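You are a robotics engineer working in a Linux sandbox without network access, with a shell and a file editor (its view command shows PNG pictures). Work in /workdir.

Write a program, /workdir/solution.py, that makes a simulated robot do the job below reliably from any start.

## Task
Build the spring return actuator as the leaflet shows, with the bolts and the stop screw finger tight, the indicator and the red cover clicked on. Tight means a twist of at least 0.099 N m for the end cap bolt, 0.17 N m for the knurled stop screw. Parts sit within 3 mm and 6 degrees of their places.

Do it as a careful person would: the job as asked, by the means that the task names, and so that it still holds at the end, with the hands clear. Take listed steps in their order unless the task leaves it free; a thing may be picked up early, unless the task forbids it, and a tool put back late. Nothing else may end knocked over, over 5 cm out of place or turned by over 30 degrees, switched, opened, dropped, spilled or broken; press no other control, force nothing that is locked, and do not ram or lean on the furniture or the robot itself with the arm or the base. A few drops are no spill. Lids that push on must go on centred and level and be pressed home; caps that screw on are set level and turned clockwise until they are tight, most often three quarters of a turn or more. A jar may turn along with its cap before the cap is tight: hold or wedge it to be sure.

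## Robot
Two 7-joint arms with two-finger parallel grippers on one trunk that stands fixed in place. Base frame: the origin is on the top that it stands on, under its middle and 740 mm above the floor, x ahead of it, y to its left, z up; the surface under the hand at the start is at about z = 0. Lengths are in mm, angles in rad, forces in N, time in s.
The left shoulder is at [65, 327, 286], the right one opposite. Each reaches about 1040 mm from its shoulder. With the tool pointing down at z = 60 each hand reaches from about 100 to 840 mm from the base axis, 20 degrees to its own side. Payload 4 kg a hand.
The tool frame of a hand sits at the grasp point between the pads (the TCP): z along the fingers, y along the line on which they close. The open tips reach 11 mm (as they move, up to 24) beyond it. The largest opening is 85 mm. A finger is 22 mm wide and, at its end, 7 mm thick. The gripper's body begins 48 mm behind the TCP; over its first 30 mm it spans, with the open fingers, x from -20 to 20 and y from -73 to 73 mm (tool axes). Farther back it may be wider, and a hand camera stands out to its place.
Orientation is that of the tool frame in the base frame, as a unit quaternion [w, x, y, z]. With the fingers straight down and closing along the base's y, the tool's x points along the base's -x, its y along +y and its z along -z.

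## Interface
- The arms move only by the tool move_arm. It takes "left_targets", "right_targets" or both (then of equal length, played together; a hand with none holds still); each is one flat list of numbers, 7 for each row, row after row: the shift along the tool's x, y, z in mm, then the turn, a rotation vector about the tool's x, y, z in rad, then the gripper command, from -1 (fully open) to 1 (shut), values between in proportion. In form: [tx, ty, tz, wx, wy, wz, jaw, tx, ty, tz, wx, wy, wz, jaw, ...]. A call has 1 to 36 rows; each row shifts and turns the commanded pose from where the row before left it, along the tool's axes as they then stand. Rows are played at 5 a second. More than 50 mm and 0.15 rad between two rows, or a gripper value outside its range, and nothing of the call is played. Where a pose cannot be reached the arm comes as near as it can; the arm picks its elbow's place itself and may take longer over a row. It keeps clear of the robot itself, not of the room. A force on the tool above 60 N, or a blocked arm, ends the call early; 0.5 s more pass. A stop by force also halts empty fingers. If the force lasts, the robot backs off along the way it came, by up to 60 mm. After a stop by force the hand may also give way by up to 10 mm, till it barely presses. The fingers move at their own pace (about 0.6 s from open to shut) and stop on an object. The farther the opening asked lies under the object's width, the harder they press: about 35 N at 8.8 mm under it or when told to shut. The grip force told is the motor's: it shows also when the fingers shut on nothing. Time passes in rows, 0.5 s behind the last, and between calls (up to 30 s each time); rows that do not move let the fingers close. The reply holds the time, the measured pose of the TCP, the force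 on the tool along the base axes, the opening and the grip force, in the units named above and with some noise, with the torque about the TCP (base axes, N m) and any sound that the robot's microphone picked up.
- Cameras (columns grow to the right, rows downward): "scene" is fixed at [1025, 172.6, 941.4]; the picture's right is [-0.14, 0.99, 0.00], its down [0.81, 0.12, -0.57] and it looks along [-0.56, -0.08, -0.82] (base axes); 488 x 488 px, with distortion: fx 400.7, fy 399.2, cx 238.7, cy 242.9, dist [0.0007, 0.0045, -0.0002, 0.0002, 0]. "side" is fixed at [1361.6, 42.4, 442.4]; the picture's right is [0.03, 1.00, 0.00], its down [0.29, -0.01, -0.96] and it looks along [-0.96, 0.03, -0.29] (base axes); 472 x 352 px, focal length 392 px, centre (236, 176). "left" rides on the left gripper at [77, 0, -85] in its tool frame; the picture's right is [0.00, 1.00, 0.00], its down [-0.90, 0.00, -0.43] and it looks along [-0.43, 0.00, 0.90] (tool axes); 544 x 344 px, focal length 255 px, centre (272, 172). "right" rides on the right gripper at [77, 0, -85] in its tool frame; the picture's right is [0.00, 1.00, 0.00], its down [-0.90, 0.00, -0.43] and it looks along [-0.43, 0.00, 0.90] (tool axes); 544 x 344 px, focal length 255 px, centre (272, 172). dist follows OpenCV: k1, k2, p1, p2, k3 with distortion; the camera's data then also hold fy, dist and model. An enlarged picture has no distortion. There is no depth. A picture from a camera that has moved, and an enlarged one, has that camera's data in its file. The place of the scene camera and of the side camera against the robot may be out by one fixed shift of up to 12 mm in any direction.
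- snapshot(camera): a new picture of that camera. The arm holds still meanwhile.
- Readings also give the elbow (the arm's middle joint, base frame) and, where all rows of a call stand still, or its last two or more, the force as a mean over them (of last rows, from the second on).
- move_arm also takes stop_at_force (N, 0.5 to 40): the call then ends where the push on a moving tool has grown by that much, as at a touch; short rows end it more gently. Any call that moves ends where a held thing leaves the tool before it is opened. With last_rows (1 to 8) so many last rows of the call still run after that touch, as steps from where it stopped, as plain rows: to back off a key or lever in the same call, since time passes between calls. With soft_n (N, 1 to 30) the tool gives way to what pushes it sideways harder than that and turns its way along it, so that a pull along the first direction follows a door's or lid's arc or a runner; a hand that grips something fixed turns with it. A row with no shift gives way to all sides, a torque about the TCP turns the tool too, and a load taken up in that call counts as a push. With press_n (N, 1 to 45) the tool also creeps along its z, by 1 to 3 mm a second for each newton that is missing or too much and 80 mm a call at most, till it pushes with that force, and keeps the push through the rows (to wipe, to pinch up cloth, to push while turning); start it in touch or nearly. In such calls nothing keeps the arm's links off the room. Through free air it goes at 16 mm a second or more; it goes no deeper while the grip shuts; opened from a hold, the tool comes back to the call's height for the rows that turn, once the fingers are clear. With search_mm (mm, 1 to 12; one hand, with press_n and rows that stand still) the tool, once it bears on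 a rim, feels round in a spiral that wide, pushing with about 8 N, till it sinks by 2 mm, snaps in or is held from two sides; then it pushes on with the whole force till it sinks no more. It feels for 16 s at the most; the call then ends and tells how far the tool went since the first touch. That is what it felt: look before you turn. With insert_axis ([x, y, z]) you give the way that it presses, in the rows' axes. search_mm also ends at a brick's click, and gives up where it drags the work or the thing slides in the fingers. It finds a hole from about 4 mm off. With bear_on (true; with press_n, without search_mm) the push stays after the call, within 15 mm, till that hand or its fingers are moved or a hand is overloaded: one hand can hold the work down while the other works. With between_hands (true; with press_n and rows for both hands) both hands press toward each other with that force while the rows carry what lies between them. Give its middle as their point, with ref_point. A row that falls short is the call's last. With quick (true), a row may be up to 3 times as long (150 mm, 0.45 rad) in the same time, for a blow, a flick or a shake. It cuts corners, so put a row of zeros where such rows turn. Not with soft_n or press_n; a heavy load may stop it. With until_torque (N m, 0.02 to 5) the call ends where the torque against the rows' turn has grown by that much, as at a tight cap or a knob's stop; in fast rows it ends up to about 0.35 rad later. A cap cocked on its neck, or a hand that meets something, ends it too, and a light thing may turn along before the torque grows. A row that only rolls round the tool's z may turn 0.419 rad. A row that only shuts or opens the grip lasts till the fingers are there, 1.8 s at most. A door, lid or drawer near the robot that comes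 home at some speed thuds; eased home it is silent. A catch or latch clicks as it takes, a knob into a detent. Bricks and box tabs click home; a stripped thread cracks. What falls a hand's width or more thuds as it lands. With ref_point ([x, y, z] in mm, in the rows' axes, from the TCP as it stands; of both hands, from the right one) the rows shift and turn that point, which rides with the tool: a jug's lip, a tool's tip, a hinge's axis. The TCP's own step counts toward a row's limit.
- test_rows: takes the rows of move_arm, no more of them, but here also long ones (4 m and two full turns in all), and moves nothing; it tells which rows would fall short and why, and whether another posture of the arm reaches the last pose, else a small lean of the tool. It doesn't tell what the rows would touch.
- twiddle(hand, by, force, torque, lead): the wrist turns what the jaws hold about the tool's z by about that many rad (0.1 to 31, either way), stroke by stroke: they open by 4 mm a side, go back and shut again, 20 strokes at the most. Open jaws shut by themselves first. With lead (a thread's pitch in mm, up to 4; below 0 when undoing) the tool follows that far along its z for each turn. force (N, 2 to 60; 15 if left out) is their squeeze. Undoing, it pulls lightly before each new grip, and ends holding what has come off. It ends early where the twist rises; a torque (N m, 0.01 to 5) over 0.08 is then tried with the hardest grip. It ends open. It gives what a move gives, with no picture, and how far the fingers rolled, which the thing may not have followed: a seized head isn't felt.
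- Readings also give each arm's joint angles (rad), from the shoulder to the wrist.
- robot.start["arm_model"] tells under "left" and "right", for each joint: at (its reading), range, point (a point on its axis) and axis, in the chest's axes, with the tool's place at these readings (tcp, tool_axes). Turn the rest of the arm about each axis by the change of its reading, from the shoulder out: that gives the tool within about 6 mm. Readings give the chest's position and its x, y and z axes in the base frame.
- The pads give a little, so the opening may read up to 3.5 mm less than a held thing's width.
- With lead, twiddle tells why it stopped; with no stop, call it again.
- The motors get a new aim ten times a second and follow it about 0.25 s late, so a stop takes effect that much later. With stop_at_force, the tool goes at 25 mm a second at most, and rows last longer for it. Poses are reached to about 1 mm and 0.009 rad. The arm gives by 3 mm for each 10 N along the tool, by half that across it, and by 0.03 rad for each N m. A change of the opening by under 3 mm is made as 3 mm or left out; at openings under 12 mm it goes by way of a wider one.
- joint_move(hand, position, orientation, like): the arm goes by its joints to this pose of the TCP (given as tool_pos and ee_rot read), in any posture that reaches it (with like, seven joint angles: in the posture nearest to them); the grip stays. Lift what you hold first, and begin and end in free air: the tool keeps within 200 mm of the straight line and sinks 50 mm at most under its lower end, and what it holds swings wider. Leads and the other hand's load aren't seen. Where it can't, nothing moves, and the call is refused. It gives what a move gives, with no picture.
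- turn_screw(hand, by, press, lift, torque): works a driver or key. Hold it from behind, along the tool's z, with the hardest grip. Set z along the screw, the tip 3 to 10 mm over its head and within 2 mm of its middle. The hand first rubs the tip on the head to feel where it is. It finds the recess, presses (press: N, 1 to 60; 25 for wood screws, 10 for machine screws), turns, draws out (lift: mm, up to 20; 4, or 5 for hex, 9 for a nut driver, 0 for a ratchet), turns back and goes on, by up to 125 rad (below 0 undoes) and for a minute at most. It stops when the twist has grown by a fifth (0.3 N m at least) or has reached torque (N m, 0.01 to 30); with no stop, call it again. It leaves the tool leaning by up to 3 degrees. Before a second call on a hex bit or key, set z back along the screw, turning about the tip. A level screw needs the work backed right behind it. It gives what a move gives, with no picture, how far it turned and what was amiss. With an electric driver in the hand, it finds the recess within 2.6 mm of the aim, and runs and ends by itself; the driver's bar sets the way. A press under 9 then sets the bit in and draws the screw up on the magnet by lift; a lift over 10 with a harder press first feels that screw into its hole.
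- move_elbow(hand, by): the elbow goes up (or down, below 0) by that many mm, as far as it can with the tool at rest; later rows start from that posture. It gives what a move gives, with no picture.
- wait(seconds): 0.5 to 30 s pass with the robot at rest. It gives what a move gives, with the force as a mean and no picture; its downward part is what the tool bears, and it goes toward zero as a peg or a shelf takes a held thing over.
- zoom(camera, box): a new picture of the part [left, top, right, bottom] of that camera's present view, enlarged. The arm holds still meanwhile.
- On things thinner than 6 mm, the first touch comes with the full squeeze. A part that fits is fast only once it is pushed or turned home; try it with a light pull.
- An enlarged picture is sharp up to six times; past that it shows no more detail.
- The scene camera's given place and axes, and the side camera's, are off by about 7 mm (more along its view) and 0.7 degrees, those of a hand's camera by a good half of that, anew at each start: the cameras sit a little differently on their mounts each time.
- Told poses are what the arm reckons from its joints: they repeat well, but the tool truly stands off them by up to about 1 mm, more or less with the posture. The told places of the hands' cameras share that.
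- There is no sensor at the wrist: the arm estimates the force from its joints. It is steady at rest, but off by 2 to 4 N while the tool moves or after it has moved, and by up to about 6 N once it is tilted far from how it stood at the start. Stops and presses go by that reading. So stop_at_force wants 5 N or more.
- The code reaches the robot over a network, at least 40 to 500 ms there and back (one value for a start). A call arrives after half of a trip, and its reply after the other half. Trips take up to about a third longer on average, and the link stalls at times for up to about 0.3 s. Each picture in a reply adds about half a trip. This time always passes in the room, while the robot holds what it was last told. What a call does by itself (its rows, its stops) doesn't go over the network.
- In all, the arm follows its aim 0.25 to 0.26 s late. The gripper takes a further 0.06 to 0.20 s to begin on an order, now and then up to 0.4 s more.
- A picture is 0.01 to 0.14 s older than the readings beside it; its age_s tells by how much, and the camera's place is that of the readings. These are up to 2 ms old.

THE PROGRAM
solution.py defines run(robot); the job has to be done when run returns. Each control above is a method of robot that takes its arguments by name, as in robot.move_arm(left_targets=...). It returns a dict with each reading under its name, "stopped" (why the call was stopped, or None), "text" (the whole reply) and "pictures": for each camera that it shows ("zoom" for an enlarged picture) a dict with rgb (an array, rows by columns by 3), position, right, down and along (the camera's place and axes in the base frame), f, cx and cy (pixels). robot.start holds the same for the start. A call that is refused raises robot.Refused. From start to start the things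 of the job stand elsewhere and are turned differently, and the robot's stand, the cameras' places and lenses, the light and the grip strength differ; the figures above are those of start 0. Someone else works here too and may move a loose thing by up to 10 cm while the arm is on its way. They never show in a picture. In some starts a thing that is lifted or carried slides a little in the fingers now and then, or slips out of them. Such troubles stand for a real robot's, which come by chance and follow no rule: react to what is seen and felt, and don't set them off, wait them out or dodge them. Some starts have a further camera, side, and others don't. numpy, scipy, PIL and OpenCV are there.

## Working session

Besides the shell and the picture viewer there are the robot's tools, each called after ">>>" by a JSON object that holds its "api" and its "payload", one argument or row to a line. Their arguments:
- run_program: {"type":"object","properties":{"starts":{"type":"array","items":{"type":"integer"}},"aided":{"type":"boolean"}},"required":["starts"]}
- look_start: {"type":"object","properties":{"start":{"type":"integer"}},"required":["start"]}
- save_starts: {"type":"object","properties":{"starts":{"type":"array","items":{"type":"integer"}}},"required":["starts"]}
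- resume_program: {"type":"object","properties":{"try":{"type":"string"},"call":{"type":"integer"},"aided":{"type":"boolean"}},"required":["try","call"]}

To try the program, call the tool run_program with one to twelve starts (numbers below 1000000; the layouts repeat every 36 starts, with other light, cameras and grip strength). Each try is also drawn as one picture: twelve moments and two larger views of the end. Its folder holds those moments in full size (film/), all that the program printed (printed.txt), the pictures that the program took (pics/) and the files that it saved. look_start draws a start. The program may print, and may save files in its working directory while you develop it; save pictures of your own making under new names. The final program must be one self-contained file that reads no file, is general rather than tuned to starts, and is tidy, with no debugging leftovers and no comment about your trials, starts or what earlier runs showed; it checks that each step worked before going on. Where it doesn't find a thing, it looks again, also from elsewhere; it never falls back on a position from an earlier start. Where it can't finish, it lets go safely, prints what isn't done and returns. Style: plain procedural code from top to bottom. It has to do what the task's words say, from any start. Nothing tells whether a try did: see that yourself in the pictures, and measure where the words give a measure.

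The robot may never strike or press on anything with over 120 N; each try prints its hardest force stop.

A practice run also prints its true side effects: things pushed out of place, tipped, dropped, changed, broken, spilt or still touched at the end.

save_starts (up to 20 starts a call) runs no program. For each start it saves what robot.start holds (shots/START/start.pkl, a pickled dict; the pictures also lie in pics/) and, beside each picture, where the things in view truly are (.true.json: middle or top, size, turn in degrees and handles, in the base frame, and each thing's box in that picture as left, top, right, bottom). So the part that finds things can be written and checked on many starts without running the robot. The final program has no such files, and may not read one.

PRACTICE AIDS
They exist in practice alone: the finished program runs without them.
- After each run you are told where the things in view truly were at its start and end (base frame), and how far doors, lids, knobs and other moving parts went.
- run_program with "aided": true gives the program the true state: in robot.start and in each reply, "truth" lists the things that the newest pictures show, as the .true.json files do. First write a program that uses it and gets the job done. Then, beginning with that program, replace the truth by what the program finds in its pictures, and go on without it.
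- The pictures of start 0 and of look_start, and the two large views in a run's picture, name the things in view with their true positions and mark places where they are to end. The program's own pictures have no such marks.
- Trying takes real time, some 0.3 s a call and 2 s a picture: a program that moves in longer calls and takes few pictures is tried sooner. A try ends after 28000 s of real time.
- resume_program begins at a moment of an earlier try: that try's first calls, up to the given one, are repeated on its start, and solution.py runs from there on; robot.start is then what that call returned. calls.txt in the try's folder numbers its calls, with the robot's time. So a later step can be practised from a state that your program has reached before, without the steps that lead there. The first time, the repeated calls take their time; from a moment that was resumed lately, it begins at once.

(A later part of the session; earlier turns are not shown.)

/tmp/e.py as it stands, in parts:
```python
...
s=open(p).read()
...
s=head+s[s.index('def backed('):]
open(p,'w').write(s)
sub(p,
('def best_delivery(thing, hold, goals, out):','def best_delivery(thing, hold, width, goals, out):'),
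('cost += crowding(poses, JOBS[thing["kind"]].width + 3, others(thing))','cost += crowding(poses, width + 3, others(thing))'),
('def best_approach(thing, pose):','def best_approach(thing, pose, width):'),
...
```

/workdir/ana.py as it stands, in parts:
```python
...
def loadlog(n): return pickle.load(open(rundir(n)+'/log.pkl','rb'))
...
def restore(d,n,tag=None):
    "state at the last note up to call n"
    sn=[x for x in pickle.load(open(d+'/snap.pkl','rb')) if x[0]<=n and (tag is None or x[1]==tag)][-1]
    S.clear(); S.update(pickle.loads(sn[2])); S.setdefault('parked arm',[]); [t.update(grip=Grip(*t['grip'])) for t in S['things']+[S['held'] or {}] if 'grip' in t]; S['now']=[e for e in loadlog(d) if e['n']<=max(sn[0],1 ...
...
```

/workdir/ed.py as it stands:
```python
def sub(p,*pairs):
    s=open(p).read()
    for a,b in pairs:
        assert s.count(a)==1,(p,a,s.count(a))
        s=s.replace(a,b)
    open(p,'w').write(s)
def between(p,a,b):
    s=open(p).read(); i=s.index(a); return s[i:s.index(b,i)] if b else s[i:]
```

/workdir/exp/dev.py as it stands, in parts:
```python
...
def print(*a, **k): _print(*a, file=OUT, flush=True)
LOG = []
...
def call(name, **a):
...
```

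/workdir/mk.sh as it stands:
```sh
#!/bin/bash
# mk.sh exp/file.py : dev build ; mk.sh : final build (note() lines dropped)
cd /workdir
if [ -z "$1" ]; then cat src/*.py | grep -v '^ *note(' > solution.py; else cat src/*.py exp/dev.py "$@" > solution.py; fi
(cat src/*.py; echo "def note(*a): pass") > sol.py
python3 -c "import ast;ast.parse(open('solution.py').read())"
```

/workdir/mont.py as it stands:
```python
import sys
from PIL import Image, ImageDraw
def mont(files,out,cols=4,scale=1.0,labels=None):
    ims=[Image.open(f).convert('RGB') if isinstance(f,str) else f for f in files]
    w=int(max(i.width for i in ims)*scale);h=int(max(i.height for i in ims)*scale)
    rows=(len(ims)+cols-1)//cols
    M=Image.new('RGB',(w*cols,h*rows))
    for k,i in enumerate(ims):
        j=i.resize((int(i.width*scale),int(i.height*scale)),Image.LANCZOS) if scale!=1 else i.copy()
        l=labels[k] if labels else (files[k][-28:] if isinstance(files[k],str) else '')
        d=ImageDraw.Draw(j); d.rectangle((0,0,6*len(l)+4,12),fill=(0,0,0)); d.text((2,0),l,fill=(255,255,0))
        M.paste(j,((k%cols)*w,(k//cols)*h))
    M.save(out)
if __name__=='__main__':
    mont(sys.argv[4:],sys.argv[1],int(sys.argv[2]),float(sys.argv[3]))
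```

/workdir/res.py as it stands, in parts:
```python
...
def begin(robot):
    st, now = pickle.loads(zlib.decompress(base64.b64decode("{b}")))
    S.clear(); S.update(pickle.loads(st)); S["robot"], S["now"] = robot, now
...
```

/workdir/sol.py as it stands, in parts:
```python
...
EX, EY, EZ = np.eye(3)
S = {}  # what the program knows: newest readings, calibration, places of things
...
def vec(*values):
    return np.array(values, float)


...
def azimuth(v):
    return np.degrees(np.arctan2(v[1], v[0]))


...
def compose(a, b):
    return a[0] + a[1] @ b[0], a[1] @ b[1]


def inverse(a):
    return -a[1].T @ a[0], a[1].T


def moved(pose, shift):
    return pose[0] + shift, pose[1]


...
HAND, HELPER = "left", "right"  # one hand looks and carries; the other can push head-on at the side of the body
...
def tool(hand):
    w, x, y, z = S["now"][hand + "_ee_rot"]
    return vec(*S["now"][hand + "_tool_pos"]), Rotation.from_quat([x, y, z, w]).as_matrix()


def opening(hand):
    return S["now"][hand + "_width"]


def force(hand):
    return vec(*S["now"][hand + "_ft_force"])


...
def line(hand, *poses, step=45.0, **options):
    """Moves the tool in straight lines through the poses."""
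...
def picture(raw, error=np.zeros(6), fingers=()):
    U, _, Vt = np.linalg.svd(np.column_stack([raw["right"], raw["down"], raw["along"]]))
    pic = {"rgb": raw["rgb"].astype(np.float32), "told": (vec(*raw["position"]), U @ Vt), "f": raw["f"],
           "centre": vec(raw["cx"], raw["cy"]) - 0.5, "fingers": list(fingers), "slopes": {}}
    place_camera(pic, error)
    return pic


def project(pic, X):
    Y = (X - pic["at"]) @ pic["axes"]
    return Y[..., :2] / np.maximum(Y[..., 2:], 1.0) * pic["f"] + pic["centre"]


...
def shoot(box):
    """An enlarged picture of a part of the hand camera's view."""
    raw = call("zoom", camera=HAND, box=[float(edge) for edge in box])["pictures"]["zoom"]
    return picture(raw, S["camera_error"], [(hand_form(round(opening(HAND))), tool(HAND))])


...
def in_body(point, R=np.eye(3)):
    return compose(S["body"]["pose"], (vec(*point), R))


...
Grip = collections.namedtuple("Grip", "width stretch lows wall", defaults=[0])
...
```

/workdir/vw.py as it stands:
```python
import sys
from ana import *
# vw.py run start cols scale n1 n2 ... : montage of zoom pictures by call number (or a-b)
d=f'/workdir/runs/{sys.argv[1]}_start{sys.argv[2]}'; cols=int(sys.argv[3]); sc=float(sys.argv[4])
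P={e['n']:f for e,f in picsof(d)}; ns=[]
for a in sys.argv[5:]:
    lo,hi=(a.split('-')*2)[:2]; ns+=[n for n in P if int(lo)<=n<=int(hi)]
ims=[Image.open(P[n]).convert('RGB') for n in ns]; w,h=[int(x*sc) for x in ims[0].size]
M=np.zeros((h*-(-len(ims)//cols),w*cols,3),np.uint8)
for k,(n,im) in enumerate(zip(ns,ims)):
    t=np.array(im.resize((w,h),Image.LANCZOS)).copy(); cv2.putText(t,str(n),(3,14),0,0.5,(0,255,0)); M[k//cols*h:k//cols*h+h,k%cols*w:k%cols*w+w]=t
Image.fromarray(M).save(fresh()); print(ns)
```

```bash
cd /workdir
cat nt.sh; cat lg.py; for s in 1 2 4 5 7 9 10 13; do echo "== $s"; grep -E "Trying|Taking|Stopped|!!|set up|not there|searched|real" runs/022_start$s/notes.txt | cut -c1-170; done
```

```text
#!/bin/bash
# nt.sh run start from-pattern : short notes
f=runs/$1_start$2/notes.txt
sed -n "/${3:-surveyed}/,\$p" $f | grep -v "${4:-hover\|bias}" | sed 's/np.float64//g; s/stopped in\.\. \?//; s/ \+/ /g' | cut -c1-${5:-130}
import sys
from ana import *
# lg.py run start lo hi [name pattern] : calls with tool pose in B, force, truth
d=f'/workdir/runs/{sys.argv[1]}_start{sys.argv[2]}'; lo,hi=int(sys.argv[3]),int(sys.argv[4]); pat=sys.argv[5:] 
restore(d,10**9); B=S['body']['pose']; last=None
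for e in loadlog(d):
    if not lo<=e['n']<=hi: continue
    p,R=compose(inverse(B),toolof(e)); a=e['args']
    o={k:v for k,v in a.items() if k in('stop_at_force','press_n','search_mm')}
    tr=''
    for t in (e['truth'] or {}).get('things',[]) if isinstance(e['truth'],dict) else (e['truth'] or []):
        if any(x in t['name'] for x in pat):
            c=(vec(*t['centre'])-B[0])@B[1]
            if np.hypot(*c[:2])<150 or len(pat)>1: tr+=f" {t['name'][-6:]}{np.round(c,1).tolist()} y{t['yaw']-45:.0f} T{t['tilt']}"
    if e['name']=='zoom':
        if tr and tr!=last: print(e['n'],'zoom',tr); last=tr
        continue
    if e['name']=='joint_move': continue
    print(e['n'],f"{e['now']['clock']:.0f}",e['name'][:4],np.round(p,1).tolist(),f"L{angle_between(R[:,2],-EZ):.0f}",'w',e['now']['left_width'],'F',np.round(vec(*e['now']['left_ft_force'])@B[1]).astype(int).tolist(),*[f'{k[:2]}{v}' for k,v in o.items()],(e['stopped'] or '')[30:70],*[l for l in e['text'].split('\n') if l.startswith('heard')])
== 1
   !! [151] move_arm [] stopped in row 3 (right hand): the held thing left the tool; the commanded pose is now the measured one
   !! [220] move_arm ['heard: snap'] None
   !! [498] move_arm [] stopped in row 3 (left hand): the held thing left the tool; the commanded pose is now the measured one
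   !! [544] move_arm [] stopped in row 3 (left hand): the held thing left the tool; the commanded pose is now the measured one
   !! [565] move_arm [] stopped in row 4 (left hand): the held thing left the tool; the commanded pose is now the measured one
Trying again: a move was cut short (stopped in row 4 (left hand): the held thing left the tool; the commanded pose is now the measured one).
[571 t=905] not there bolt B[150.54  58.99  14.99] T0.2 z@164 x@0.4 0.11
[751 t=1177] searched 0.40  stopped in..it sank and bears again, or is
   !! [810] move_arm ['heard: snap'] None
real 1880 cpu 191
== 2
   !! [129] move_arm [] stopped in row 5 (right hand): the held thing left the tool; the commanded pose is now the measured one
   !! [198] move_arm ['heard: snap'] None
Trying again: the spring is not where it was.
Trying again: the spring is not where it was.
   !! [498] move_arm [] stopped in row 2 (left hand): the held thing left the tool; the commanded pose is now the measured one
   !! [539] move_arm [] stopped in row 3 (left hand): the held thing left the tool; the commanded pose is now the measured one
   !! [764] move_arm ['heard: snap'] None
real 1778 cpu 189
== 4
   !! [130] move_arm [] stopped in row 3 (right hand): the held thing left the tool; the commanded pose is now the measured one
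   !! [199] move_arm ['heard: snap'] None
   !! [475] move_arm [] stopped in row 2 (left hand): the held thing left the tool; the commanded pose is now the measured one
   !! [476] move_arm [] stopped in row 3 (left hand): the held thing left the tool; the commanded pose is now the measured one
   !! [519] move_arm [] stopped in row 3 (left hand): the held thing left the tool; the commanded pose is now the measured one
   !! [748] move_arm ['heard: snap'] None
real 1949 cpu 175
== 5
   !! [128] move_arm [] stopped in row 3 (right hand): the held thing left the tool; the commanded pose is now the measured one
   !! [214] move_arm ['heard: snap'] None
   !! [476] move_arm [] stopped in row 2 (left hand): the held thing left the tool; the commanded pose is now the measured one
   !! [492] move_arm [] stopped in row 3 (left hand): the held thing left the tool; the commanded pose is now the measured one
   !! [509] move_arm [] stopped in row 2 (left hand): the held thing left the tool; the commanded pose is now the measured one
   !! [625] move_arm [] stopped in row 4 (left hand): the held thing left the tool; the commanded pose is now the measured one
Trying again: a move was cut short (stopped in row 4 (left hand): the held thing left the tool; the commanded pose is now the measured one).
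[633 t=1080] not there bolt B[239.79  50.53  15.01] T0.1 z@89 x@90.8 0.11
   !! [813] move_arm ['heard: snap'] None
real 1985 cpu 190
== 7
   !! [127] move_arm [] stopped in row 3 (right hand): the held thing left the tool; the commanded pose is now the measured one
   !! [195] move_arm ['heard: snap'] None
   !! [481] move_arm [] stopped in row 2 (left hand): the held thing left the tool; the commanded pose is now the measured one
   !! [497] move_arm [] stopped in row 3 (left hand): the held thing left the tool; the commanded pose is now the measured one
   !! [540] move_arm [] stopped in row 3 (left hand): the held thing left the tool; the commanded pose is now the measured one
[751 t=1492] searched 1.70  stopped in..it sank and bears again, or is
   !! [763] move_arm ['heard: snap'] None
real 1951 cpu 182
== 9
   !! [57] move_arm [] stopped in row 3 (left hand): the held thing left the tool; the commanded pose is now the measured one
Trying again: a move was cut short (stopped in row 3 (left hand): the held thing left the tool; the commanded pose is now the measured one).
[63 t=123] not there pinion B[ 159.74 -135.11   15.  ] T89.9 z@-90 x@67.5 0.00
[85 t=161] not there pinion B[  67.86 -251.87   18.2 ] T92.3 z@-20 x@-19.8 0.29
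   !! [190] move_arm [] stopped in row 3 (right hand): the held thing left the tool; the commanded pose is now the measured one
   !! [271] move_arm ['heard: snap'] None
Trying again: the indicator is not where it was.
[386 t=633] set up spring (90, 2.5, -4, 180, 0, 15.6) B[  77.75 -127.      7.8 ] T90.0 z@-75 x@45.0 1.16
   !! [614] move_arm [] stopped in row 3 (left hand): the held thing left the tool; the commanded pose is now the measured one
   !! [632] move_arm [] stopped in row 3 (left hand): the held thing left the tool; the commanded pose is now the measured one
   !! [647] move_arm [] stopped in row 3 (left hand): the held thing left the tool; the commanded pose is now the measured one
   !! [847] move_arm [] stopped in row 5 (left hand): the held thing left the tool; the commanded pose is now the measured one
Trying again: a move was cut short (stopped in row 5 (left hand): the held thing left the tool; the commanded pose is now the measured one).
[855 t=1358] set up stop screw (110, 2.5, -25, 0, 0, 9.4) B[  77.75 -127.     10.8 ] T90.0 z@165 x@159.8 1.31
Trying again: the fingers did not close on the stop screw.
[890 t=1429] searched -0.10  stopped in..it sank and bears again, or is
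   !! [952] move_arm ['heard: snap'] None
real 2161 cpu 242
== 10
   !! [128] move_arm [] stopped in row 3 (right hand): the held thing left the tool; the commanded pose is now the measured one
   !! [215] move_arm ['heard: snap'] None
   !! [478] move_arm [] stopped in row 2 (left hand): the held thing left the tool; the commanded pose is now the measured one
   !! [496] move_arm [] stopped in row 3 (left hand): the held thing left the tool; the commanded pose is now the measured one
   !! [538] move_arm [] stopped in row 1 (left hand): the held thing left the tool; the commanded pose is now the measured one
[756 t=1343] searched 0.80  stopped in..it sank and bears again, or is
   !! [768] move_arm ['heard: snap'] None
real 1811 cpu 174
== 13
   !! [127] move_arm [] stopped in row 3 (right hand): the held thing left the tool; the commanded pose is now the measured one
   !! [196] move_arm ['heard: snap'] None
   !! [465] move_arm [] stopped in row 3 (left hand): the held thing left the tool; the commanded pose is now the measured one
   !! [505] move_arm [] stopped in row 3 (left hand): the held thing left the tool; the commanded pose is now the measured one
   !! [733] move_arm ['heard: snap'] None
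real 1850 cpu 185
```

```bash
cd /workdir; python3 - <<'EOF'
from ana import *
L=loadlog('/workdir/runs/022_start10')
restore('/workdir/runs/022_start10',10**9)
B=S['body']['pose']
last={}
for e in L:
    t=e['truth']
    if not t: continue
    things=t if isinstance(t,list) else t.get('things',t)
    sp=[]
    for x in things:
        if 'spring' in x['name'] and 'plate' not in x['name']:
            p=(vec(*x['middle'])-B[0])@B[1]
            if p[2]>140 and np.hypot(*p[:2])<50: sp.append((round(azimuth(p)),round(np.hypot(*p[:2]),1),round(p[2],1)))
    bad=[s for s in sp if abs(s[1]-25)>2 and s[2]<170]
    if bad and bad!=last: print(e['n'],e['name'],e['now']['clock'],bad,e['held'] and e['held'][0]); last=bad
print([x for x in L if x['truth']][-1]['truth'][:1])
EOF
```

```text
Traceback (most recent call last):
  File "<stdin>", line 13, in <module>
KeyError: 'middle'
```

```bash
cd /workdir; cat > sp.py <<'EOF'
from ana import *
import sys
d=f'/workdir/runs/{sys.argv[1]}_start{sys.argv[2]}'
L=loadlog(d); restore(d,10**9); B=S['body']['pose']; last=None
for e in L:
    t=e['truth']
    if not t: continue
    sp=[]
    for x in (t.get('things',[]) if isinstance(t,dict) else t):
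        if 'spring' in x['name'] and 'plate' not in x['name']:
            p=(vec(*x['centre'])-B[0])@B[1]
            if p[2]>140 and np.hypot(*p[:2])<50: sp.append((round(azimuth(p)),round(float(np.hypot(*p[:2])),1),round(float(p[2]),1),x['tilt']))
    bad=[s for s in sp if (abs(s[1]-25)>1.6 or s[3]>3) and s[2]<170]
    if bad and bad!=last: print(e['n'],e['name'],e['now']['clock'],bad,e['held'] and e['held'][0]); last=bad
EOF
for s in 1 2 4 5 7 9 10 13; do echo == $s; python3 sp.py 022 $s; done; ./nt.sh 022 10 "inspected spring" "hover\|bias\|inspected\|slide" 150 | head -60
```

```text
== 1
== 2
== 4
== 5
== 7
292 move_arm 545.3 [(-2, 26.8, 162.1, 1)] spring
411 move_arm 734.4 [(-180, 23.4, 162.1, 0)] spring
466 move_arm 840.4 [(-180, 23.4, 162.1, 0), (-2, 26.8, 162.1, 0)] None
== 9
427 move_arm 717.5 [(0, 26.1, 164.1, 179)] spring
428 move_arm 718.9 [(1, 25.4, 163.1, 180)] None
599 move_arm 984.9 [(0, 26.1, 163.1, 180)] None
== 10
478 move_arm 772.7 [(-11, 17.1, 164.3, 32)] None
523 move_arm 842.4 [(-11, 17.1, 163.3, 33)] end cap
534 move_arm 860.5 [(-11, 17.1, 163.3, 34)] None
535 move_arm 862.2 [(-11, 17.1, 163.3, 35)] None
538 move_arm 865.0 [(-11, 17.1, 163.3, 36)] None
== 13
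[276 t=469] grasp spring ((20, 0, 2, 0, 15, 15.6), (2.4), 29.6)
[290 t=493] guarded spring -1.40 None
[297 t=502] measured spring [-0.04 0.18 -0.35] [ 0.15 0.43 -0. ] 0.95
[302 t=511] grasp spring ((10, 0, 2, 0, 315, 15.6), (0.8), 29.6)
[317 t=531] guarded spring -0.90 None
[325 t=541] measured spring [-0.34 0.03 -0.62] [ 0.21 0.13 -0. ] 0.91
[330 t=547] grasp spring ((0, 0, 8, 0, 180, 15.6), (0.7), 29.6)
[346 t=574] guarded spring -0.80 None
[353 t=583] measured spring [-0.52 -0.4 -0.76] [ 0.02 -0.34 -0. ] 0.93
[358 t=592] grasp spring ((0, 0, 8, 0, 210, 15.6), (1.6), 29.6)
[374 t=623] guarded spring -1.10 None
[382 t=633] measured spring [-0.46 -0.31 -0.75] [-0.05 -0.22 0. ] 0.88
[389 t=641] grasp spring ((10, 0, 2, 0, 180, 15.6), (3.7), 29.6)
[404 t=667] guarded spring -0.90 None
[412 t=678] measured spring [-0.84 -0.57 -0.81] [ 0.22 -0.4 -0. ] 0.91
[418 t=685] grasp spring ((0, 0, 8, 0, 255, 15.6), (1.7), 29.6)
[434 t=710] guarded spring -0.90 None
[442 t=720] measured spring [-0.47 0.06 -0.57] [ 0.16 0.08 -0. ] 0.87
[447 t=726] grasp seal ((15, 0, -2.8, 0, 180, 4.6), (4.4), 18.6)
[462 t=748] guarded seal 0.40 None
[470 t=757] measured seal [ 0.26 -1.05 4.66] [ 0.09 -0.15 -0. ] 0.92
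[477 t=771] press left 28 11.90 0.90 
 !! [478] move_arm [] stopped in row 2 (left hand): the held thing left the tool; the commanded pose is now the measured one
[478 t=773] pushed seal 3.10 B[ 0. 0. 168.33] T180.0 z@-40 x@-75.0
[485 t=780] measured seal [0.27 0.04 2.99] [ 0.66 -0.01 0. ] 0.88
[495 t=801] press left 49 22.20 -3.60 
 !! [496] move_arm [] stopped in row 3 (left hand): the held thing left the tool; the commanded pose is now the measured one
[496 t=803] pushed seal 0.80 B[ 0. 0. 168.33] T180.0 z@-40 x@-165.0
[503 t=812] measured seal [ 0.15 -0.05 -0.15] [-0.49 0.02 -0. ] 0.86
[508 t=819] grasp end cap ((20, 2.5, 38.5, 0, 255, 29.6), (1.8), 43.6)
[523 t=842] guarded end cap -0.10 the force on the tool changed
[530 t=850] measured end cap [0.33 0.58 0.22] [-0.32 -0.09 0.03] 0.75
[536 t=863] press left 42 19.80 -1.20 
[537 t=864] pushed end cap -0.30 B[ 0. 0. 230.39] T180.0 z@54 x@-75.0
 !! [538] move_arm [] stopped in row 1 (left hand): the held thing left the tool; the commanded pose is now the measured one
[544 t=873] measured end cap [ 0.19 -0.05 0.22] [0.05 0.03 0.04] 0.73
[550 t=882] grasp bolt ((0, 0, -1.5, 0, 330, 13), (0.1), 27)
[565 t=902] guarded bolt 0.40 the force on the tool changed
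[573 t=912] measured bolt [-0.32 -0.02 6.46] [ 0.07 0.02 -0.57] 0.68
[577 t=919] grasp bolt ((0, 0, -1.5, 0, 270, 13), (0.2), 27)
[592 t=939] guarded bolt -0.60 None
[599 t=948] measured bolt [-0.26 0.37 6.08] [-0.07 0.05 -0.1 ] 0.68
[605 t=956] grasp bolt ((0, 0, -1.5, 0, 330, 13), (0.1), 27)
[620 t=976] guarded bolt -1.20 None
[627 t=986] measured bolt [-0.31 -0.2 6.47] [-0.04 -0.01 -0.32] 0.63
[633 t=994] grasp bolt ((0, 0, -1.5, 0, 330, 13), (0.1), 27)
[648 t=1015] guarded bolt 0.80 the force on the tool changed
[655 t=1024] measured bolt [-0.18 0.13 6.18] [-0.1 0.47 -0.42] 0.64
[661 t=1031] grasp washer ((0, 0, -2.8, 0, 270, 20.6), (1.2), 34.6)
[676 t=1050] guarded washer 0.30 None
[683 t=1060] measured washer [-0.07 0.23 -0.25] [ 0.56 -0.16 0. ] 0.36
[690 t=1070] grasp stop screw ((70, 2.5, -5, 0, 0, 21.6), (6.4), 35.6)
[706 t=1098] guarded stop screw -0.30 None
[715 t=1110] measured stop screw [-0.14 -0.31 9.17] [-0.25 -0.18 -0. ] 0.68
[724 t=1184] twiddled 4.40 16.58 
[725 t=1244] twiddled 1.10 13.61 
[726 t=1294] twiddled -0.60 8.05 the twist at the wrist rose to the torque asked for
[733 t=1304] measured stop screw [-0.28 -0.22 -0.09] [ 0.18 0.27 -0. ] 0.66
[739 t=1312] grasp cover ((0, 0, 4, 0, 285, 28), (1.1), 42)
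[755 t=1336] guarded cover 9.30 the force on the tool changed 
```

```bash
cd /workdir; python3 lg.py 022 10 460 503 seal | cut -c1-170; python3 - <<'EOF'
from ana import *
for e in loadlog('/workdir/runs/022_start10'):
    if e['n'] in (477,478): print(e['n'],e['args'],e['text'][:1200])
EOF
python3 vw.py 022 10 3 0.7 466-503
```

```text
460 zoom  p seal[1.2, -0.5, 205.3] y59 T2
461 745 move [41.6, -23.9, 211.4] L15 w 5.2 F [0, 0, -2] 
462 748 move [41.7, -24.5, 178.6] L15 w 5.2 F [0, 0, 1] st9 
463 749 move [42.2, -23.6, 177.4] L15 w 10.8 F [1, -1, -1] 
464 750 move [52.1, -30.0, 221.4] L15 w 10.8 F [1, -1, -2] 
466 753 move [5.1, 8.2, 245.1] L10 w 10.8 F [-1, 0, 0] 
467 755 move [5.1, 8.2, 245.1] L10 w 85.3 F [-1, 0, 0] 
468 zoom  p seal[0.5, -1.2, 157.3] y59 T0
471 759 move [-36.5, -1.0, 238.5] L20 w 78.4 F [-1, 1, -2] 
473 764 move [-0.1, -0.1, 202.7] L0 w 78.4 F [-1, 0, -2] 
474 767 move [-0.6, -0.1, 172.7] L0 w 78.4 F [0, 0, 1] st10  the force on the tool changed by as muc
475 768 move [-1.5, -0.6, 171.0] L0 w 79.9 F [-3, 3, 13] 
476 770 move [-2.2, -1.0, 169.6] L1 w 81.6 F [-3, 5, 24] 
477 771 move [-2.8, -1.2, 169.2] L0 w 81.6 F [-5, 5, 26] 
478 773 move [-0.3, -0.5, 171.4] L1 w 78.4 F [0, -1, 1] the held thing left the tool; the comman
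479 774 move [-0.1, -0.1, 202.3] L0 w 78.4 F [-1, 1, -2] 
480 775 move [0.1, 0.5, 232.6] L0 w 78.4 F [0, -1, 0] 
482 778 move [-3.9, 7.4, 242.3] L10 w 85.3 F [1, -1, -2] 
483 zoom  p seal[-0.2, -0.5, 155.3] y59 T2
486 782 move [37.8, -0.3, 235.8] L20 w 78.4 F [0, -1, -3] 
488 790 move [0.3, -0.1, 201.5] L0 w 78.4 F [0, -1, -1] 
489 793 move [-0.5, -0.1, 171.7] L0 w 78.8 F [0, -1, 2] st10 the force on the tool changed by as much
490 795 move [-0.4, 0.9, 170.4] L1 w 79.9 F [-2, 3, 15] 
491 796 move [-0.7, 0.9, 169.2] L1 w 81.6 F [-2, 6, 27] 
492 798 move [-0.6, 1.4, 167.7] L1 w 84.4 F [-2, 10, 39] 
493 800 move [-0.1, -1.8, 165.6] L0 w 84.0 F [-2, 7, 41] 
494 800 move [-0.1, -2.0, 165.2] L1 w 84.8 F [-3, 7, 44] 
495 801 move [0.2, -2.3, 164.7] L1 w 85.3 F [-3, 7, 48] 
496 803 move [-0.7, 1.1, 169.1] L1 w 77.1 F [-1, 2, 1] the held thing left the tool; the comman
497 804 move [0.8, -1.0, 200.2] L0 w 78.4 F [-1, 0, -2] 
498 806 move [0.4, -1.4, 230.6] L0 w 78.4 F [-1, -1, -2] 
500 809 move [-4.3, -7.7, 308.0] L10 w 85.3 F [-1, 0, -2] 
501 zoom  p seal[-0.9, 0.2, 152.3] y59 T0
477 {'left_targets': [0.006757284737093658, -0.005993909473907346, 2.0199798048872277, 0.0, 0.0, 0.0, -0.8352941176470587]} clock: 770.8
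left_tool_pos: [363.7, 128.7, 168.9]
left_ee_rot: [0.003, 0.965, -0.261, -0.001]
left_ft_force: [-7.3, -0.2, 25.8]
left_moment: [0.06, 0.22, -0.04]
left_width: 81.6
left_finger_force: 14.5
left_joint angles: [0.585, 0.311, 0.012, 1.983, -0.016, 0.848, -0.033]
left_elbow: [171.0, 263.1, 685.8]
right_tool_pos: [109.9, -820.2, 399.9]
right_ee_rot: [-0.001, 0.739, -0.674, 0.001]
right_ft_force: [2.3, 1.2, 1.6]
right_moment: [-0.06, 0.18, 0.18]
right_width: 0.0
right_finger_force: 26.5
right_joint angles: [-1.471, 0.445, 0.005, 0.986, -0.003, 1.71, -0.003]
right_elbow: [72.9, -510.8, 666.0]
left joints allow a turn about the tool's z of: [4.363, -4.363]
chest position: [-0.0, -0.1, 286.0]
chest axes: [[1.0, 0.0, 0.0003], [0.0, 1.0, 0.0001], [-0.0003, -0.0001, 1.0]]
478 {'left_targets': [-0.018164384219019118, 0.016112340813523234, -5.429945713137456, 0.0, 0.0, 0.0, -0.8352941176470587, -0.018164384219019118, 0.016112340813523234, -5.429945713137456, 0.0, 0.0, 0.0, -0.8352941176470587]} clock: 772.7
left_tool_pos: [365.0, 130.9, 171.1]
left_ee_rot: [0.005, 0.965, -0.261, -0.004]
left_ft_force: [0.3, -0.5, 0.9]
left_moment: [0.25, 0.09, -0.06]
left_width: 78.4
left_finger_force: 0.6
left_joint angles: [0.572, 0.309, 0.012, 1.976, -0.023, 0.86, -0.019]
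left_elbow: [170.8, 264.9, 687.1]
right_tool_pos: [110.0, -820.1, 400.0]
right_ee_rot: [-0.001, 0.739, -0.674, 0.001]
right_ft_force: [2.3, 1.2, 1.5]
right_moment: [-0.06, 0.2, 0.19]
right_width: 0.0
right_finger_force: 27.0
right_joint angles: [-1.471, 0.445, 0.005, 0.986, -0.003, 1.71, -0.003]
right_elbow: [72.9, -510.8, 666.0]
left joints allow a turn about the tool's z of: [4.363, -4.363]
chest position: [0.1, -0.1, 286.0]
chest axes: [[1.0, 0.0, 0.0], [0.0, 1.0, 0.0], [0.0, 0.0, 1.0]]
stopped in row 2 (left hand): the held thing left the tool; the commanded pose is now the measured one
[468, 470, 483, 485, 501, 503]
```

View /workdir/v/a.png

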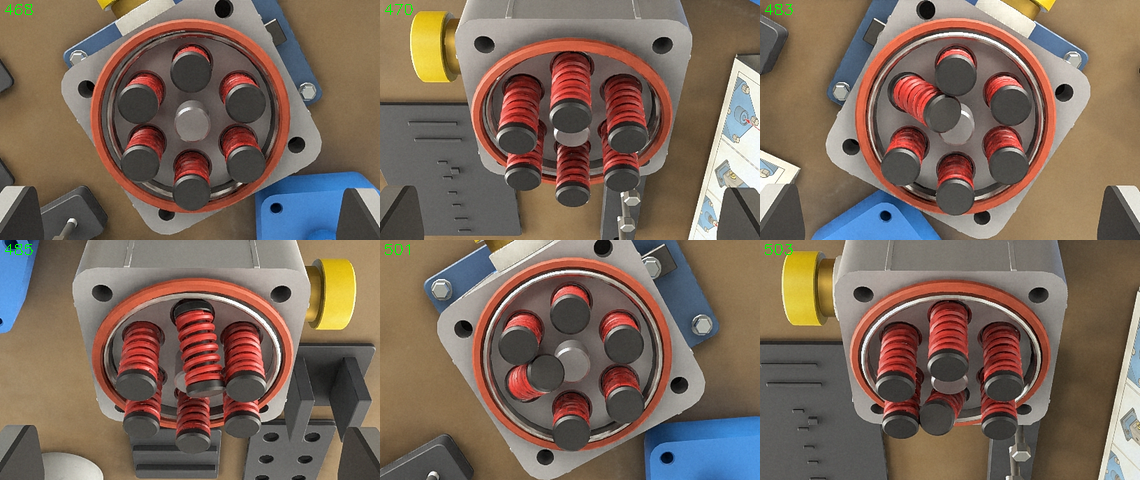

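```bash
cd /workdir; cat res.py; for r in 017 019 020; do for d in runs/${r}_start*; do s=${d##*start}; echo "== $r $s $(python3 sp.py $r $s 2>&1 | grep -v 'spring$' | tail -1 | cut -c1-150)"; done; done
```

```text
import sys,pickle,base64,zlib
d=f'/workdir/runs/{sys.argv[1]}_start{sys.argv[2]}'; n=int(sys.argv[3])
sn=[x for x in pickle.load(open(d+'/snap.pkl','rb')) if x[0]<=n][-1]; assert sn[0]==n,sn[:2]
now=[e for e in pickle.load(open(d+'/log.pkl','rb')) if e['n']==n][0]['now']
b=base64.b64encode(zlib.compress(pickle.dumps((sn[2],now)))).decode()
open('exp/state.py','w').write(f'''
import base64, zlib
def begin(robot):
    st, now = pickle.loads(zlib.decompress(base64.b64decode("{b}")))
    S.clear(); S.update(pickle.loads(st)); S["robot"], S["now"] = robot, now
''')
print(sn[:2],len(b))
== 017 0 
== 017 12 
== 017 13 
== 017 17 438 move_arm 808.0 [(119, 27.6, 164.2, 7)] end cap
== 017 3 
== 017 6 
== 017 8 
== 017 9 
== 019 0 
== 019 12 
== 019 13 
== 019 3 
== 019 6 
== 019 9 
== 020 1 
== 020 10 
== 020 11 
== 020 2 
== 020 4 
== 020 5 311 move_arm 601.7 [(121, 25.0, 162.9, 180), (0, 25.2, 162.9, 180)] None
== 020 7 
```

```bash
cd /workdir; python3 - <<'EOF'
from ed import sub
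sub('res.py',('''S["robot"], S["now"] = robot, now
''','''S["robot"], S["now"] = robot, now
    for t in S["things"] + [S["held"] or {{}}]:
        if "grip" in t: t["grip"] = Grip(*t["grip"])
def springs():
    B = S["body"]["pose"]; t = LOG[-1]["truth"] or []
    P = [((vec(*x["centre"]) - B[0]) @ B[1], x["tilt"], x["name"]) for x in (t.get("things", []) if isinstance(t, dict) else t)]
    return [(round(azimuth(p)), round(float(np.hypot(*p[:2])), 1), k) for p, k, n in P if "spring" in n and p[2] > 140 and (k > 1 or abs(np.hypot(*p[:2]) - 25) > 1.5)], [(p.round(1).tolist(), k) for p, k, n in P if "cap seal" in n]
def where(hand=HAND):
    return compose(inverse(S["body"]["pose"]), tool(hand))[0].round(1).tolist(), opening(hand), S["now"][hand + "_finger_force"], (force(hand) @ S["body"]["pose"][1]).round().tolist()
'''))
EOF
python3 res.py 022 10 477; cat > exp/e9.py <<'EOF'
def _run(robot):
    begin(robot)
    size = S["view"]["size"]
    for k in range(7):
        shoot([0, 0, *size])
        print(k, where(), springs())
        if k == 0:
            top = in_body((0, 0, 175))[0]
            for cam in ("scene", "side"):
                if cam in robot.start["pictures"] or cam == "scene":
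                    try:
                        p = picture(call("snapshot", camera=cam)["pictures"][cam]); uv = project(p, top)
                        call("zoom", camera=cam, box=[float(x) for x in (*(uv - 40), *(uv + 40))])
                    except robot.Refused as e: print(e)
        line(HAND, moved(S["aim"][HAND], 2.2 * EZ))
        if S["now"]["stopped"]: print(S["now"]["stopped"])
    print("end")
EOF
./mk.sh exp/state.py exp/e9.py
```

```text
(477, 'press') 87116
```

>>> {"api": "resume_program", "payload": {
  "try": "022_start10",
  "call": 477,
  "aided": true
}}

```text
start 10: the program ran to its end; ended at 779 s after 16 calls; force stops 0; side effects: none; picture: runs/023_start10/film.png
truly, at the start (base frame, mm): actuator pinion middle [573.0, 148.0, 19.0], turned 45.0 degrees; pinion bush middle [610.0, 194.0, 23.0], turned 45.0 degrees; thrust collar middle [651.0, 226.0, 21.0], turned 45.0 degrees; actuator piston middle [230.0, -144.0, 28.0], turned 28.0 degrees; return spring middle [191.0, 55.0, 19.0], turned -88.0 degrees; return spring middle [318.0, 49.0, 19.0], turned 136.0 degrees; return spring middle [116.0, -247.0, 19.0], turned 94.0 degrees; return spring middle [192.0, -314.0, 19.0], turned -167.0 degrees; return spring middle [368.0, -126.0, 19.0], turned 31.0 degrees; return spring middle [262.0, -298.0, 19.0], turned 27.0 degrees; end cap seal middle [138.0, -67.0, 17.0], turned 45.0 degrees; actuator end cap middle [229.0, 233.0, 26.0], turned 20.0 degrees; sealing washer middle [518.0, 260.0, 16.0], turned 45.0 degrees; indicator cap middle [689.0, 264.0, 25.0], turned 45.0 degrees; end cap bolt middle [430.0, 274.0, 34.0], turned 45.0 degrees; end cap bolt middle [462.0, 307.0, 34.0], turned 45.0 degrees
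truly, at the end (base frame, mm): actuator pinion middle [375.0, 120.0, 99.0], turned 45.0 degrees; pinion bush middle [397.0, 98.0, 100.0], turned 45.0 degrees; thrust collar middle [408.0, 87.0, 99.0], turned 45.0 degrees; actuator piston middle [365.0, 131.0, 125.0], turned 45.0 degrees; return spring middle [372.0, 107.0, 163.0], turned 17.0 degrees; return spring middle [348.0, 113.0, 163.0], turned -133.0 degrees; return spring middle [382.0, 149.0, 163.0], turned 20.0 degrees; return spring middle [340.0, 137.0, 163.0], turned 179.0 degrees; return spring middle [388.0, 124.0, 163.0], turned -14.0 degrees; return spring middle [358.0, 155.0, 163.0], turned 147.0 degrees; end cap seal middle [365.0, 131.0, 155.0], turned 104.0 degrees; actuator end cap middle [229.0, 233.0, 26.0], turned 20.0 degrees; sealing washer middle [518.0, 260.0, 16.0], turned 45.0 degrees; indicator cap middle [417.0, 78.0, 99.0], turned 45.0 degrees; end cap bolt middle [430.0, 274.0, 34.0], turned 45.0 degrees; end cap bolt middle [462.0, 307.0, 34.0], turned 45.0 degrees
end
```

```bash
cd /workdir; cat runs/023_start10/notes.txt | cut -c1-200; ls runs/023_start10/pics | grep png | tail -12; python3 - <<'EOF'
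from mont import mont
import glob
from PIL import Image
f=sorted(glob.glob('runs/023_start10/pics/*_zoom.png'))
f=f[-9:]
ims=[Image.open(x).convert('RGB') for x in f]
W=Image.new('RGB',(3*480,3*320))
for k,im in enumerate(ims):
    im.thumbnail((480,320)); W.paste(im,(k%3*480,k//3*320))
W.save('v/a.png')
EOF
```

```text
0 ([-2.8, -1.2, 169.2], 81.6, 14.5, [-5.0, 5.0, 26.0]) ([], [([-0.2, -0.5, 155.3], 3)])
1 ([-2.5, -1.3, 169.5], 80.8, 12.6, [-5.0, 4.0, 23.0]) ([], [([-0.2, -0.5, 155.3], 3)])
2 ([-2.4, -1.1, 170.0], 79.9, 9.8, [-5.0, 2.0, 18.0]) ([], [([-0.2, -0.5, 155.3], 3)])
3 ([-2.4, -1.1, 169.9], 80.4, 6.8, [-5.0, 2.0, 14.0]) ([], [([-0.2, -0.5, 155.3], 4)])
4 ([-2.1, -1.1, 170.5], 79.2, 4.9, [-4.0, 0.0, 10.0]) ([], [([-0.2, -0.5, 155.3], 4)])
   !! [489] move_arm [] stopped in row 1 (left hand): the held thing left the tool; the commanded pose is now the measured one
stopped in row 1 (left hand): the held thing left the tool; the commanded pose is now the measured one
5 ([-1.5, -1.2, 171.4], 78.0, 0.7, [0.0, 0.0, 1.0]) ([], [([-0.2, -0.5, 155.3], 3)])
6 ([-1.6, -1.3, 172.4], 77.6, 0.0, [-0.0, -0.0, -2.0]) ([], [([-0.2, -0.5, 155.3], 3)])
end
real 12 cpu 1
524_zoom.png
525_scene.png
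526_zoom.png
528_zoom.png
530_zoom.png
532_zoom.png
534_zoom.png
536_zoom.png
538_zoom.png
```

View /workdir/v/a.png

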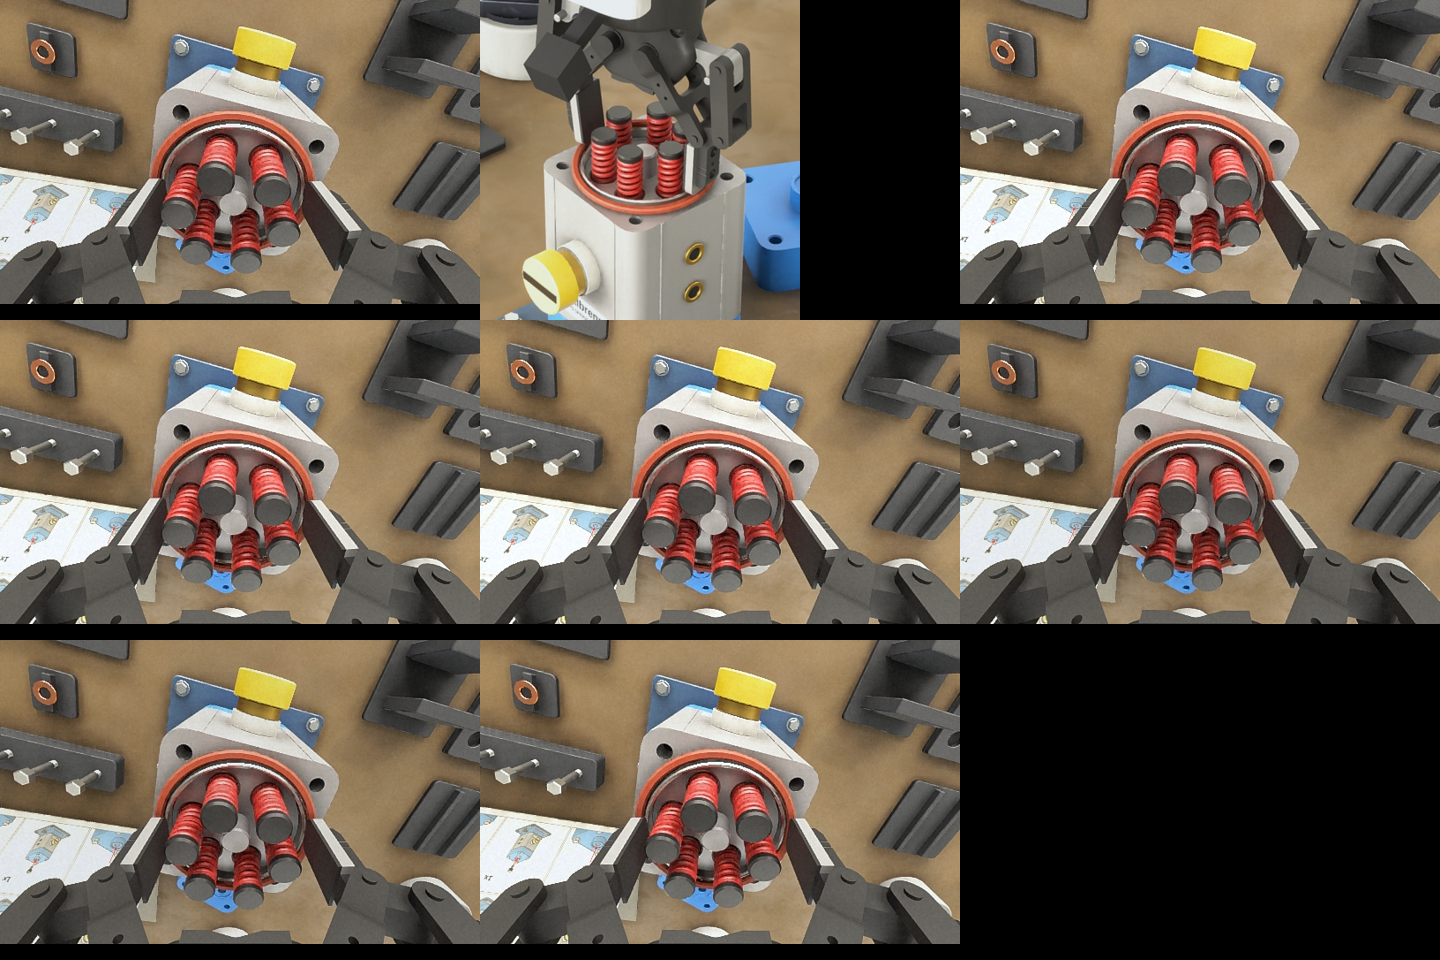

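```bash
cd /workdir
python3 - <<'EOF'
from ana import *
d='/workdir/runs/017_start17'
L=loadlog(d); restore(d,10**9); B=S['body']['pose']
for e in L:
    if e['n'] in (436,437,438,439,440,441,445,450,460) or e is L[-1]:
        t=e['truth']
        print(e['n'],e['name'],[(round(float(np.hypot(*((vec(*x['centre'])-B[0])@B[1])[:2])),1),x['tilt']) for x in (t.get('things',[]) if isinstance(t,dict) else t or []) if 'return spring' in x['name']])
EOF
for s in 1 2 4 5 7 9 10 13; do echo "== $s"; ./nt.sh 022 $s "guarded seal" "hover\|bias\|!!" 100 | sed '/inspected end cap/,$d' | grep -v measured; done
```

```text
436 move_arm [(25.4, 0), (24.3, 0), (24.7, 0), (23.6, 0), (26.0, 0), (23.7, 0)]
437 zoom [(25.4, 0), (24.3, 0), (24.7, 0), (23.6, 0), (26.0, 0), (23.7, 0)]
438 move_arm [(27.6, 7), (24.3, 0), (24.7, 0), (23.6, 0), (26.0, 0), (23.7, 0)]
439 move_arm [(25.4, 0), (24.3, 0), (24.7, 0), (23.6, 0), (26.0, 0), (23.7, 0)]
440 move_arm [(25.4, 0), (24.3, 0), (24.7, 0), (23.6, 0), (26.0, 0), (23.7, 0)]
441 move_arm [(25.4, 0), (24.3, 0), (24.7, 0), (23.6, 0), (26.0, 0), (23.7, 0)]
445 zoom [(25.4, 0), (24.3, 0), (24.7, 0), (23.6, 0), (26.0, 0), (23.7, 0)]
450 zoom [(25.4, 0), (24.3, 0), (24.7, 0), (23.6, 0), (26.0, 0), (23.7, 0)]
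460 zoom [(25.4, 0), (24.3, 0), (24.7, 0), (23.6, 0), (26.0, 0), (23.7, 0)]
902 joint_move [(25.4, 0), (24.3, 0), (24.7, 0), (23.6, 0), (26.0, 0), (23.7, 0)]
== 1
[482 t=774] guarded seal -0.20 None
[496 t=798] press left 30 12.20 -1.10 
[497 t=799] pushed seal -1.70 B[ 0. 0. 168.33] T180.0 z@-138 x@-75.0
== 2
[485 t=788] guarded seal -0.20 None
[498 t=809] press left 2 0.00 1.00 
[499 t=810] pushed seal 1.00 B[ 0. 0. 168.33] T180.0 z@-101 x@-75.0
== 4
[459 t=917] guarded seal 0.00 None
[474 t=946] press left 30 12.30 -2.00 
[475 t=948] pushed seal -0.50 B[ 0. 0. 168.33] T180.0 z@-136 x@-75.0
== 5
[460 t=800] guarded seal -0.30 None
[475 t=825] press left 31 12.40 0.40 
[476 t=827] pushed seal 3.80 B[ 0. 0. 168.33] T180.0 z@-120 x@-60.0
[491 t=855] press left 50 21.50 -2.40 
[492 t=857] pushed seal 2.20 B[ 0. 0. 168.33] T180.0 z@-120 x@-150.0
[507 t=882] press left 49 20.50 -4.30 
[508 t=884] pushed seal -0.40 B[ 0. 0. 168.33] T180.0 z@-120 x@-60.0
== 7
[465 t=838] guarded seal 2.10 None
[480 t=866] press left 30 13.60 0.40 
[481 t=867] pushed seal -1.20 B[ 0. 0. 168.33] T180.0 z@-1 x@-60.0
[496 t=896] press left 50 22.20 -1.80 
[497 t=898] pushed seal -0.60 B[ 0. 0. 168.33] T180.0 z@-1 x@-150.0
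== 9
[598 t=984] guarded seal 0.20 None
[612 t=1007] press left 31 12.50 0.40 
[613 t=1008] pushed seal 2.00 B[ 0. 0. 168.33] T180.0 z@117 x@-60.0
[630 t=1033] press left 53 22.40 -1.70 
[631 t=1034] pushed seal 1.80 B[ 0. 0. 168.33] T180.0 z@117 x@-150.0
[646 t=1056] press left 46 20.00 -2.60 
[647 t=1058] pushed seal 1.40 B[ 0. 0. 168.33] T180.0 z@117 x@-60.0
== 10
[462 t=748] guarded seal 0.40 None
[477 t=771] press left 28 11.90 0.90 
[478 t=773] pushed seal 3.10 B[ 0. 0. 168.33] T180.0 z@-40 x@-75.0
[495 t=801] press left 49 22.20 -3.60 
[496 t=803] pushed seal 0.80 B[ 0. 0. 168.33] T180.0 z@-40 x@-165.0
== 13
[450 t=784] guarded seal -0.60 None
[463 t=807] press left 29 12.30 -2.20 
[464 t=808] pushed seal -0.60 B[ 0. 0. 168.33] T180.0 z@-92 x@-60.0
```

```bash
cd /workdir; python3 lg.py 022 1 556 572 bolt | cut -c1-200 | tail -22; python3 lg.py 022 9 50 60 pinion | cut -c1-200
```

```text
557 886 move [171.9, 41.6, 108.0] L20 w 27.3 F [1, 0, 0] 
560 891 move [148.2, 54.9, 102.3] L0 w 27.3 F [0, 1, 2] 
562 893 move [148.3, 54.7, 77.0] L0 w 27.3 F [0, 0, 2] st10 
563 894 move [148.1, 53.8, 78.0] L0 w 12.7 F [0, 1, 3] 
565 895 move [148.2, 54.0, 127.9] L0 w 0.0 F [1, 0, -1] the held thing left the tool; the comman
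566 896 move [147.8, 54.2, 158.0] L0 w 0.0 F [1, 1, 0] 
568 900 move [148.1, -23.3, 118.5] L20 w 85.3 F [0, 0, 0] 
51 109 move [159.7, -176.7, 62.1] L10 w 31.5 F [0, 1, 0] 
53 112 move [160.1, -172.2, 36.9] L10 w 31.5 F [-1, 1, 0] st10 
54 112 move [160.1, -172.2, 36.8] L10 w 17.6 F [-2, 1, 0] 
56 114 move [159.3, -172.2, 87.1] L10 w 17.6 F [-1, 2, -5] 
57 116 move [159.7, -172.5, 185.3] L10 w 0.0 F [-1, 2, 0] the held thing left the tool; the comman
58 116 move [159.8, -177.4, 214.7] L10 w 0.0 F [-1, 2, -1] 
60 120 move [159.6, -185.3, 110.6] L20 w 85.3 F [-1, 2, 0] 
```

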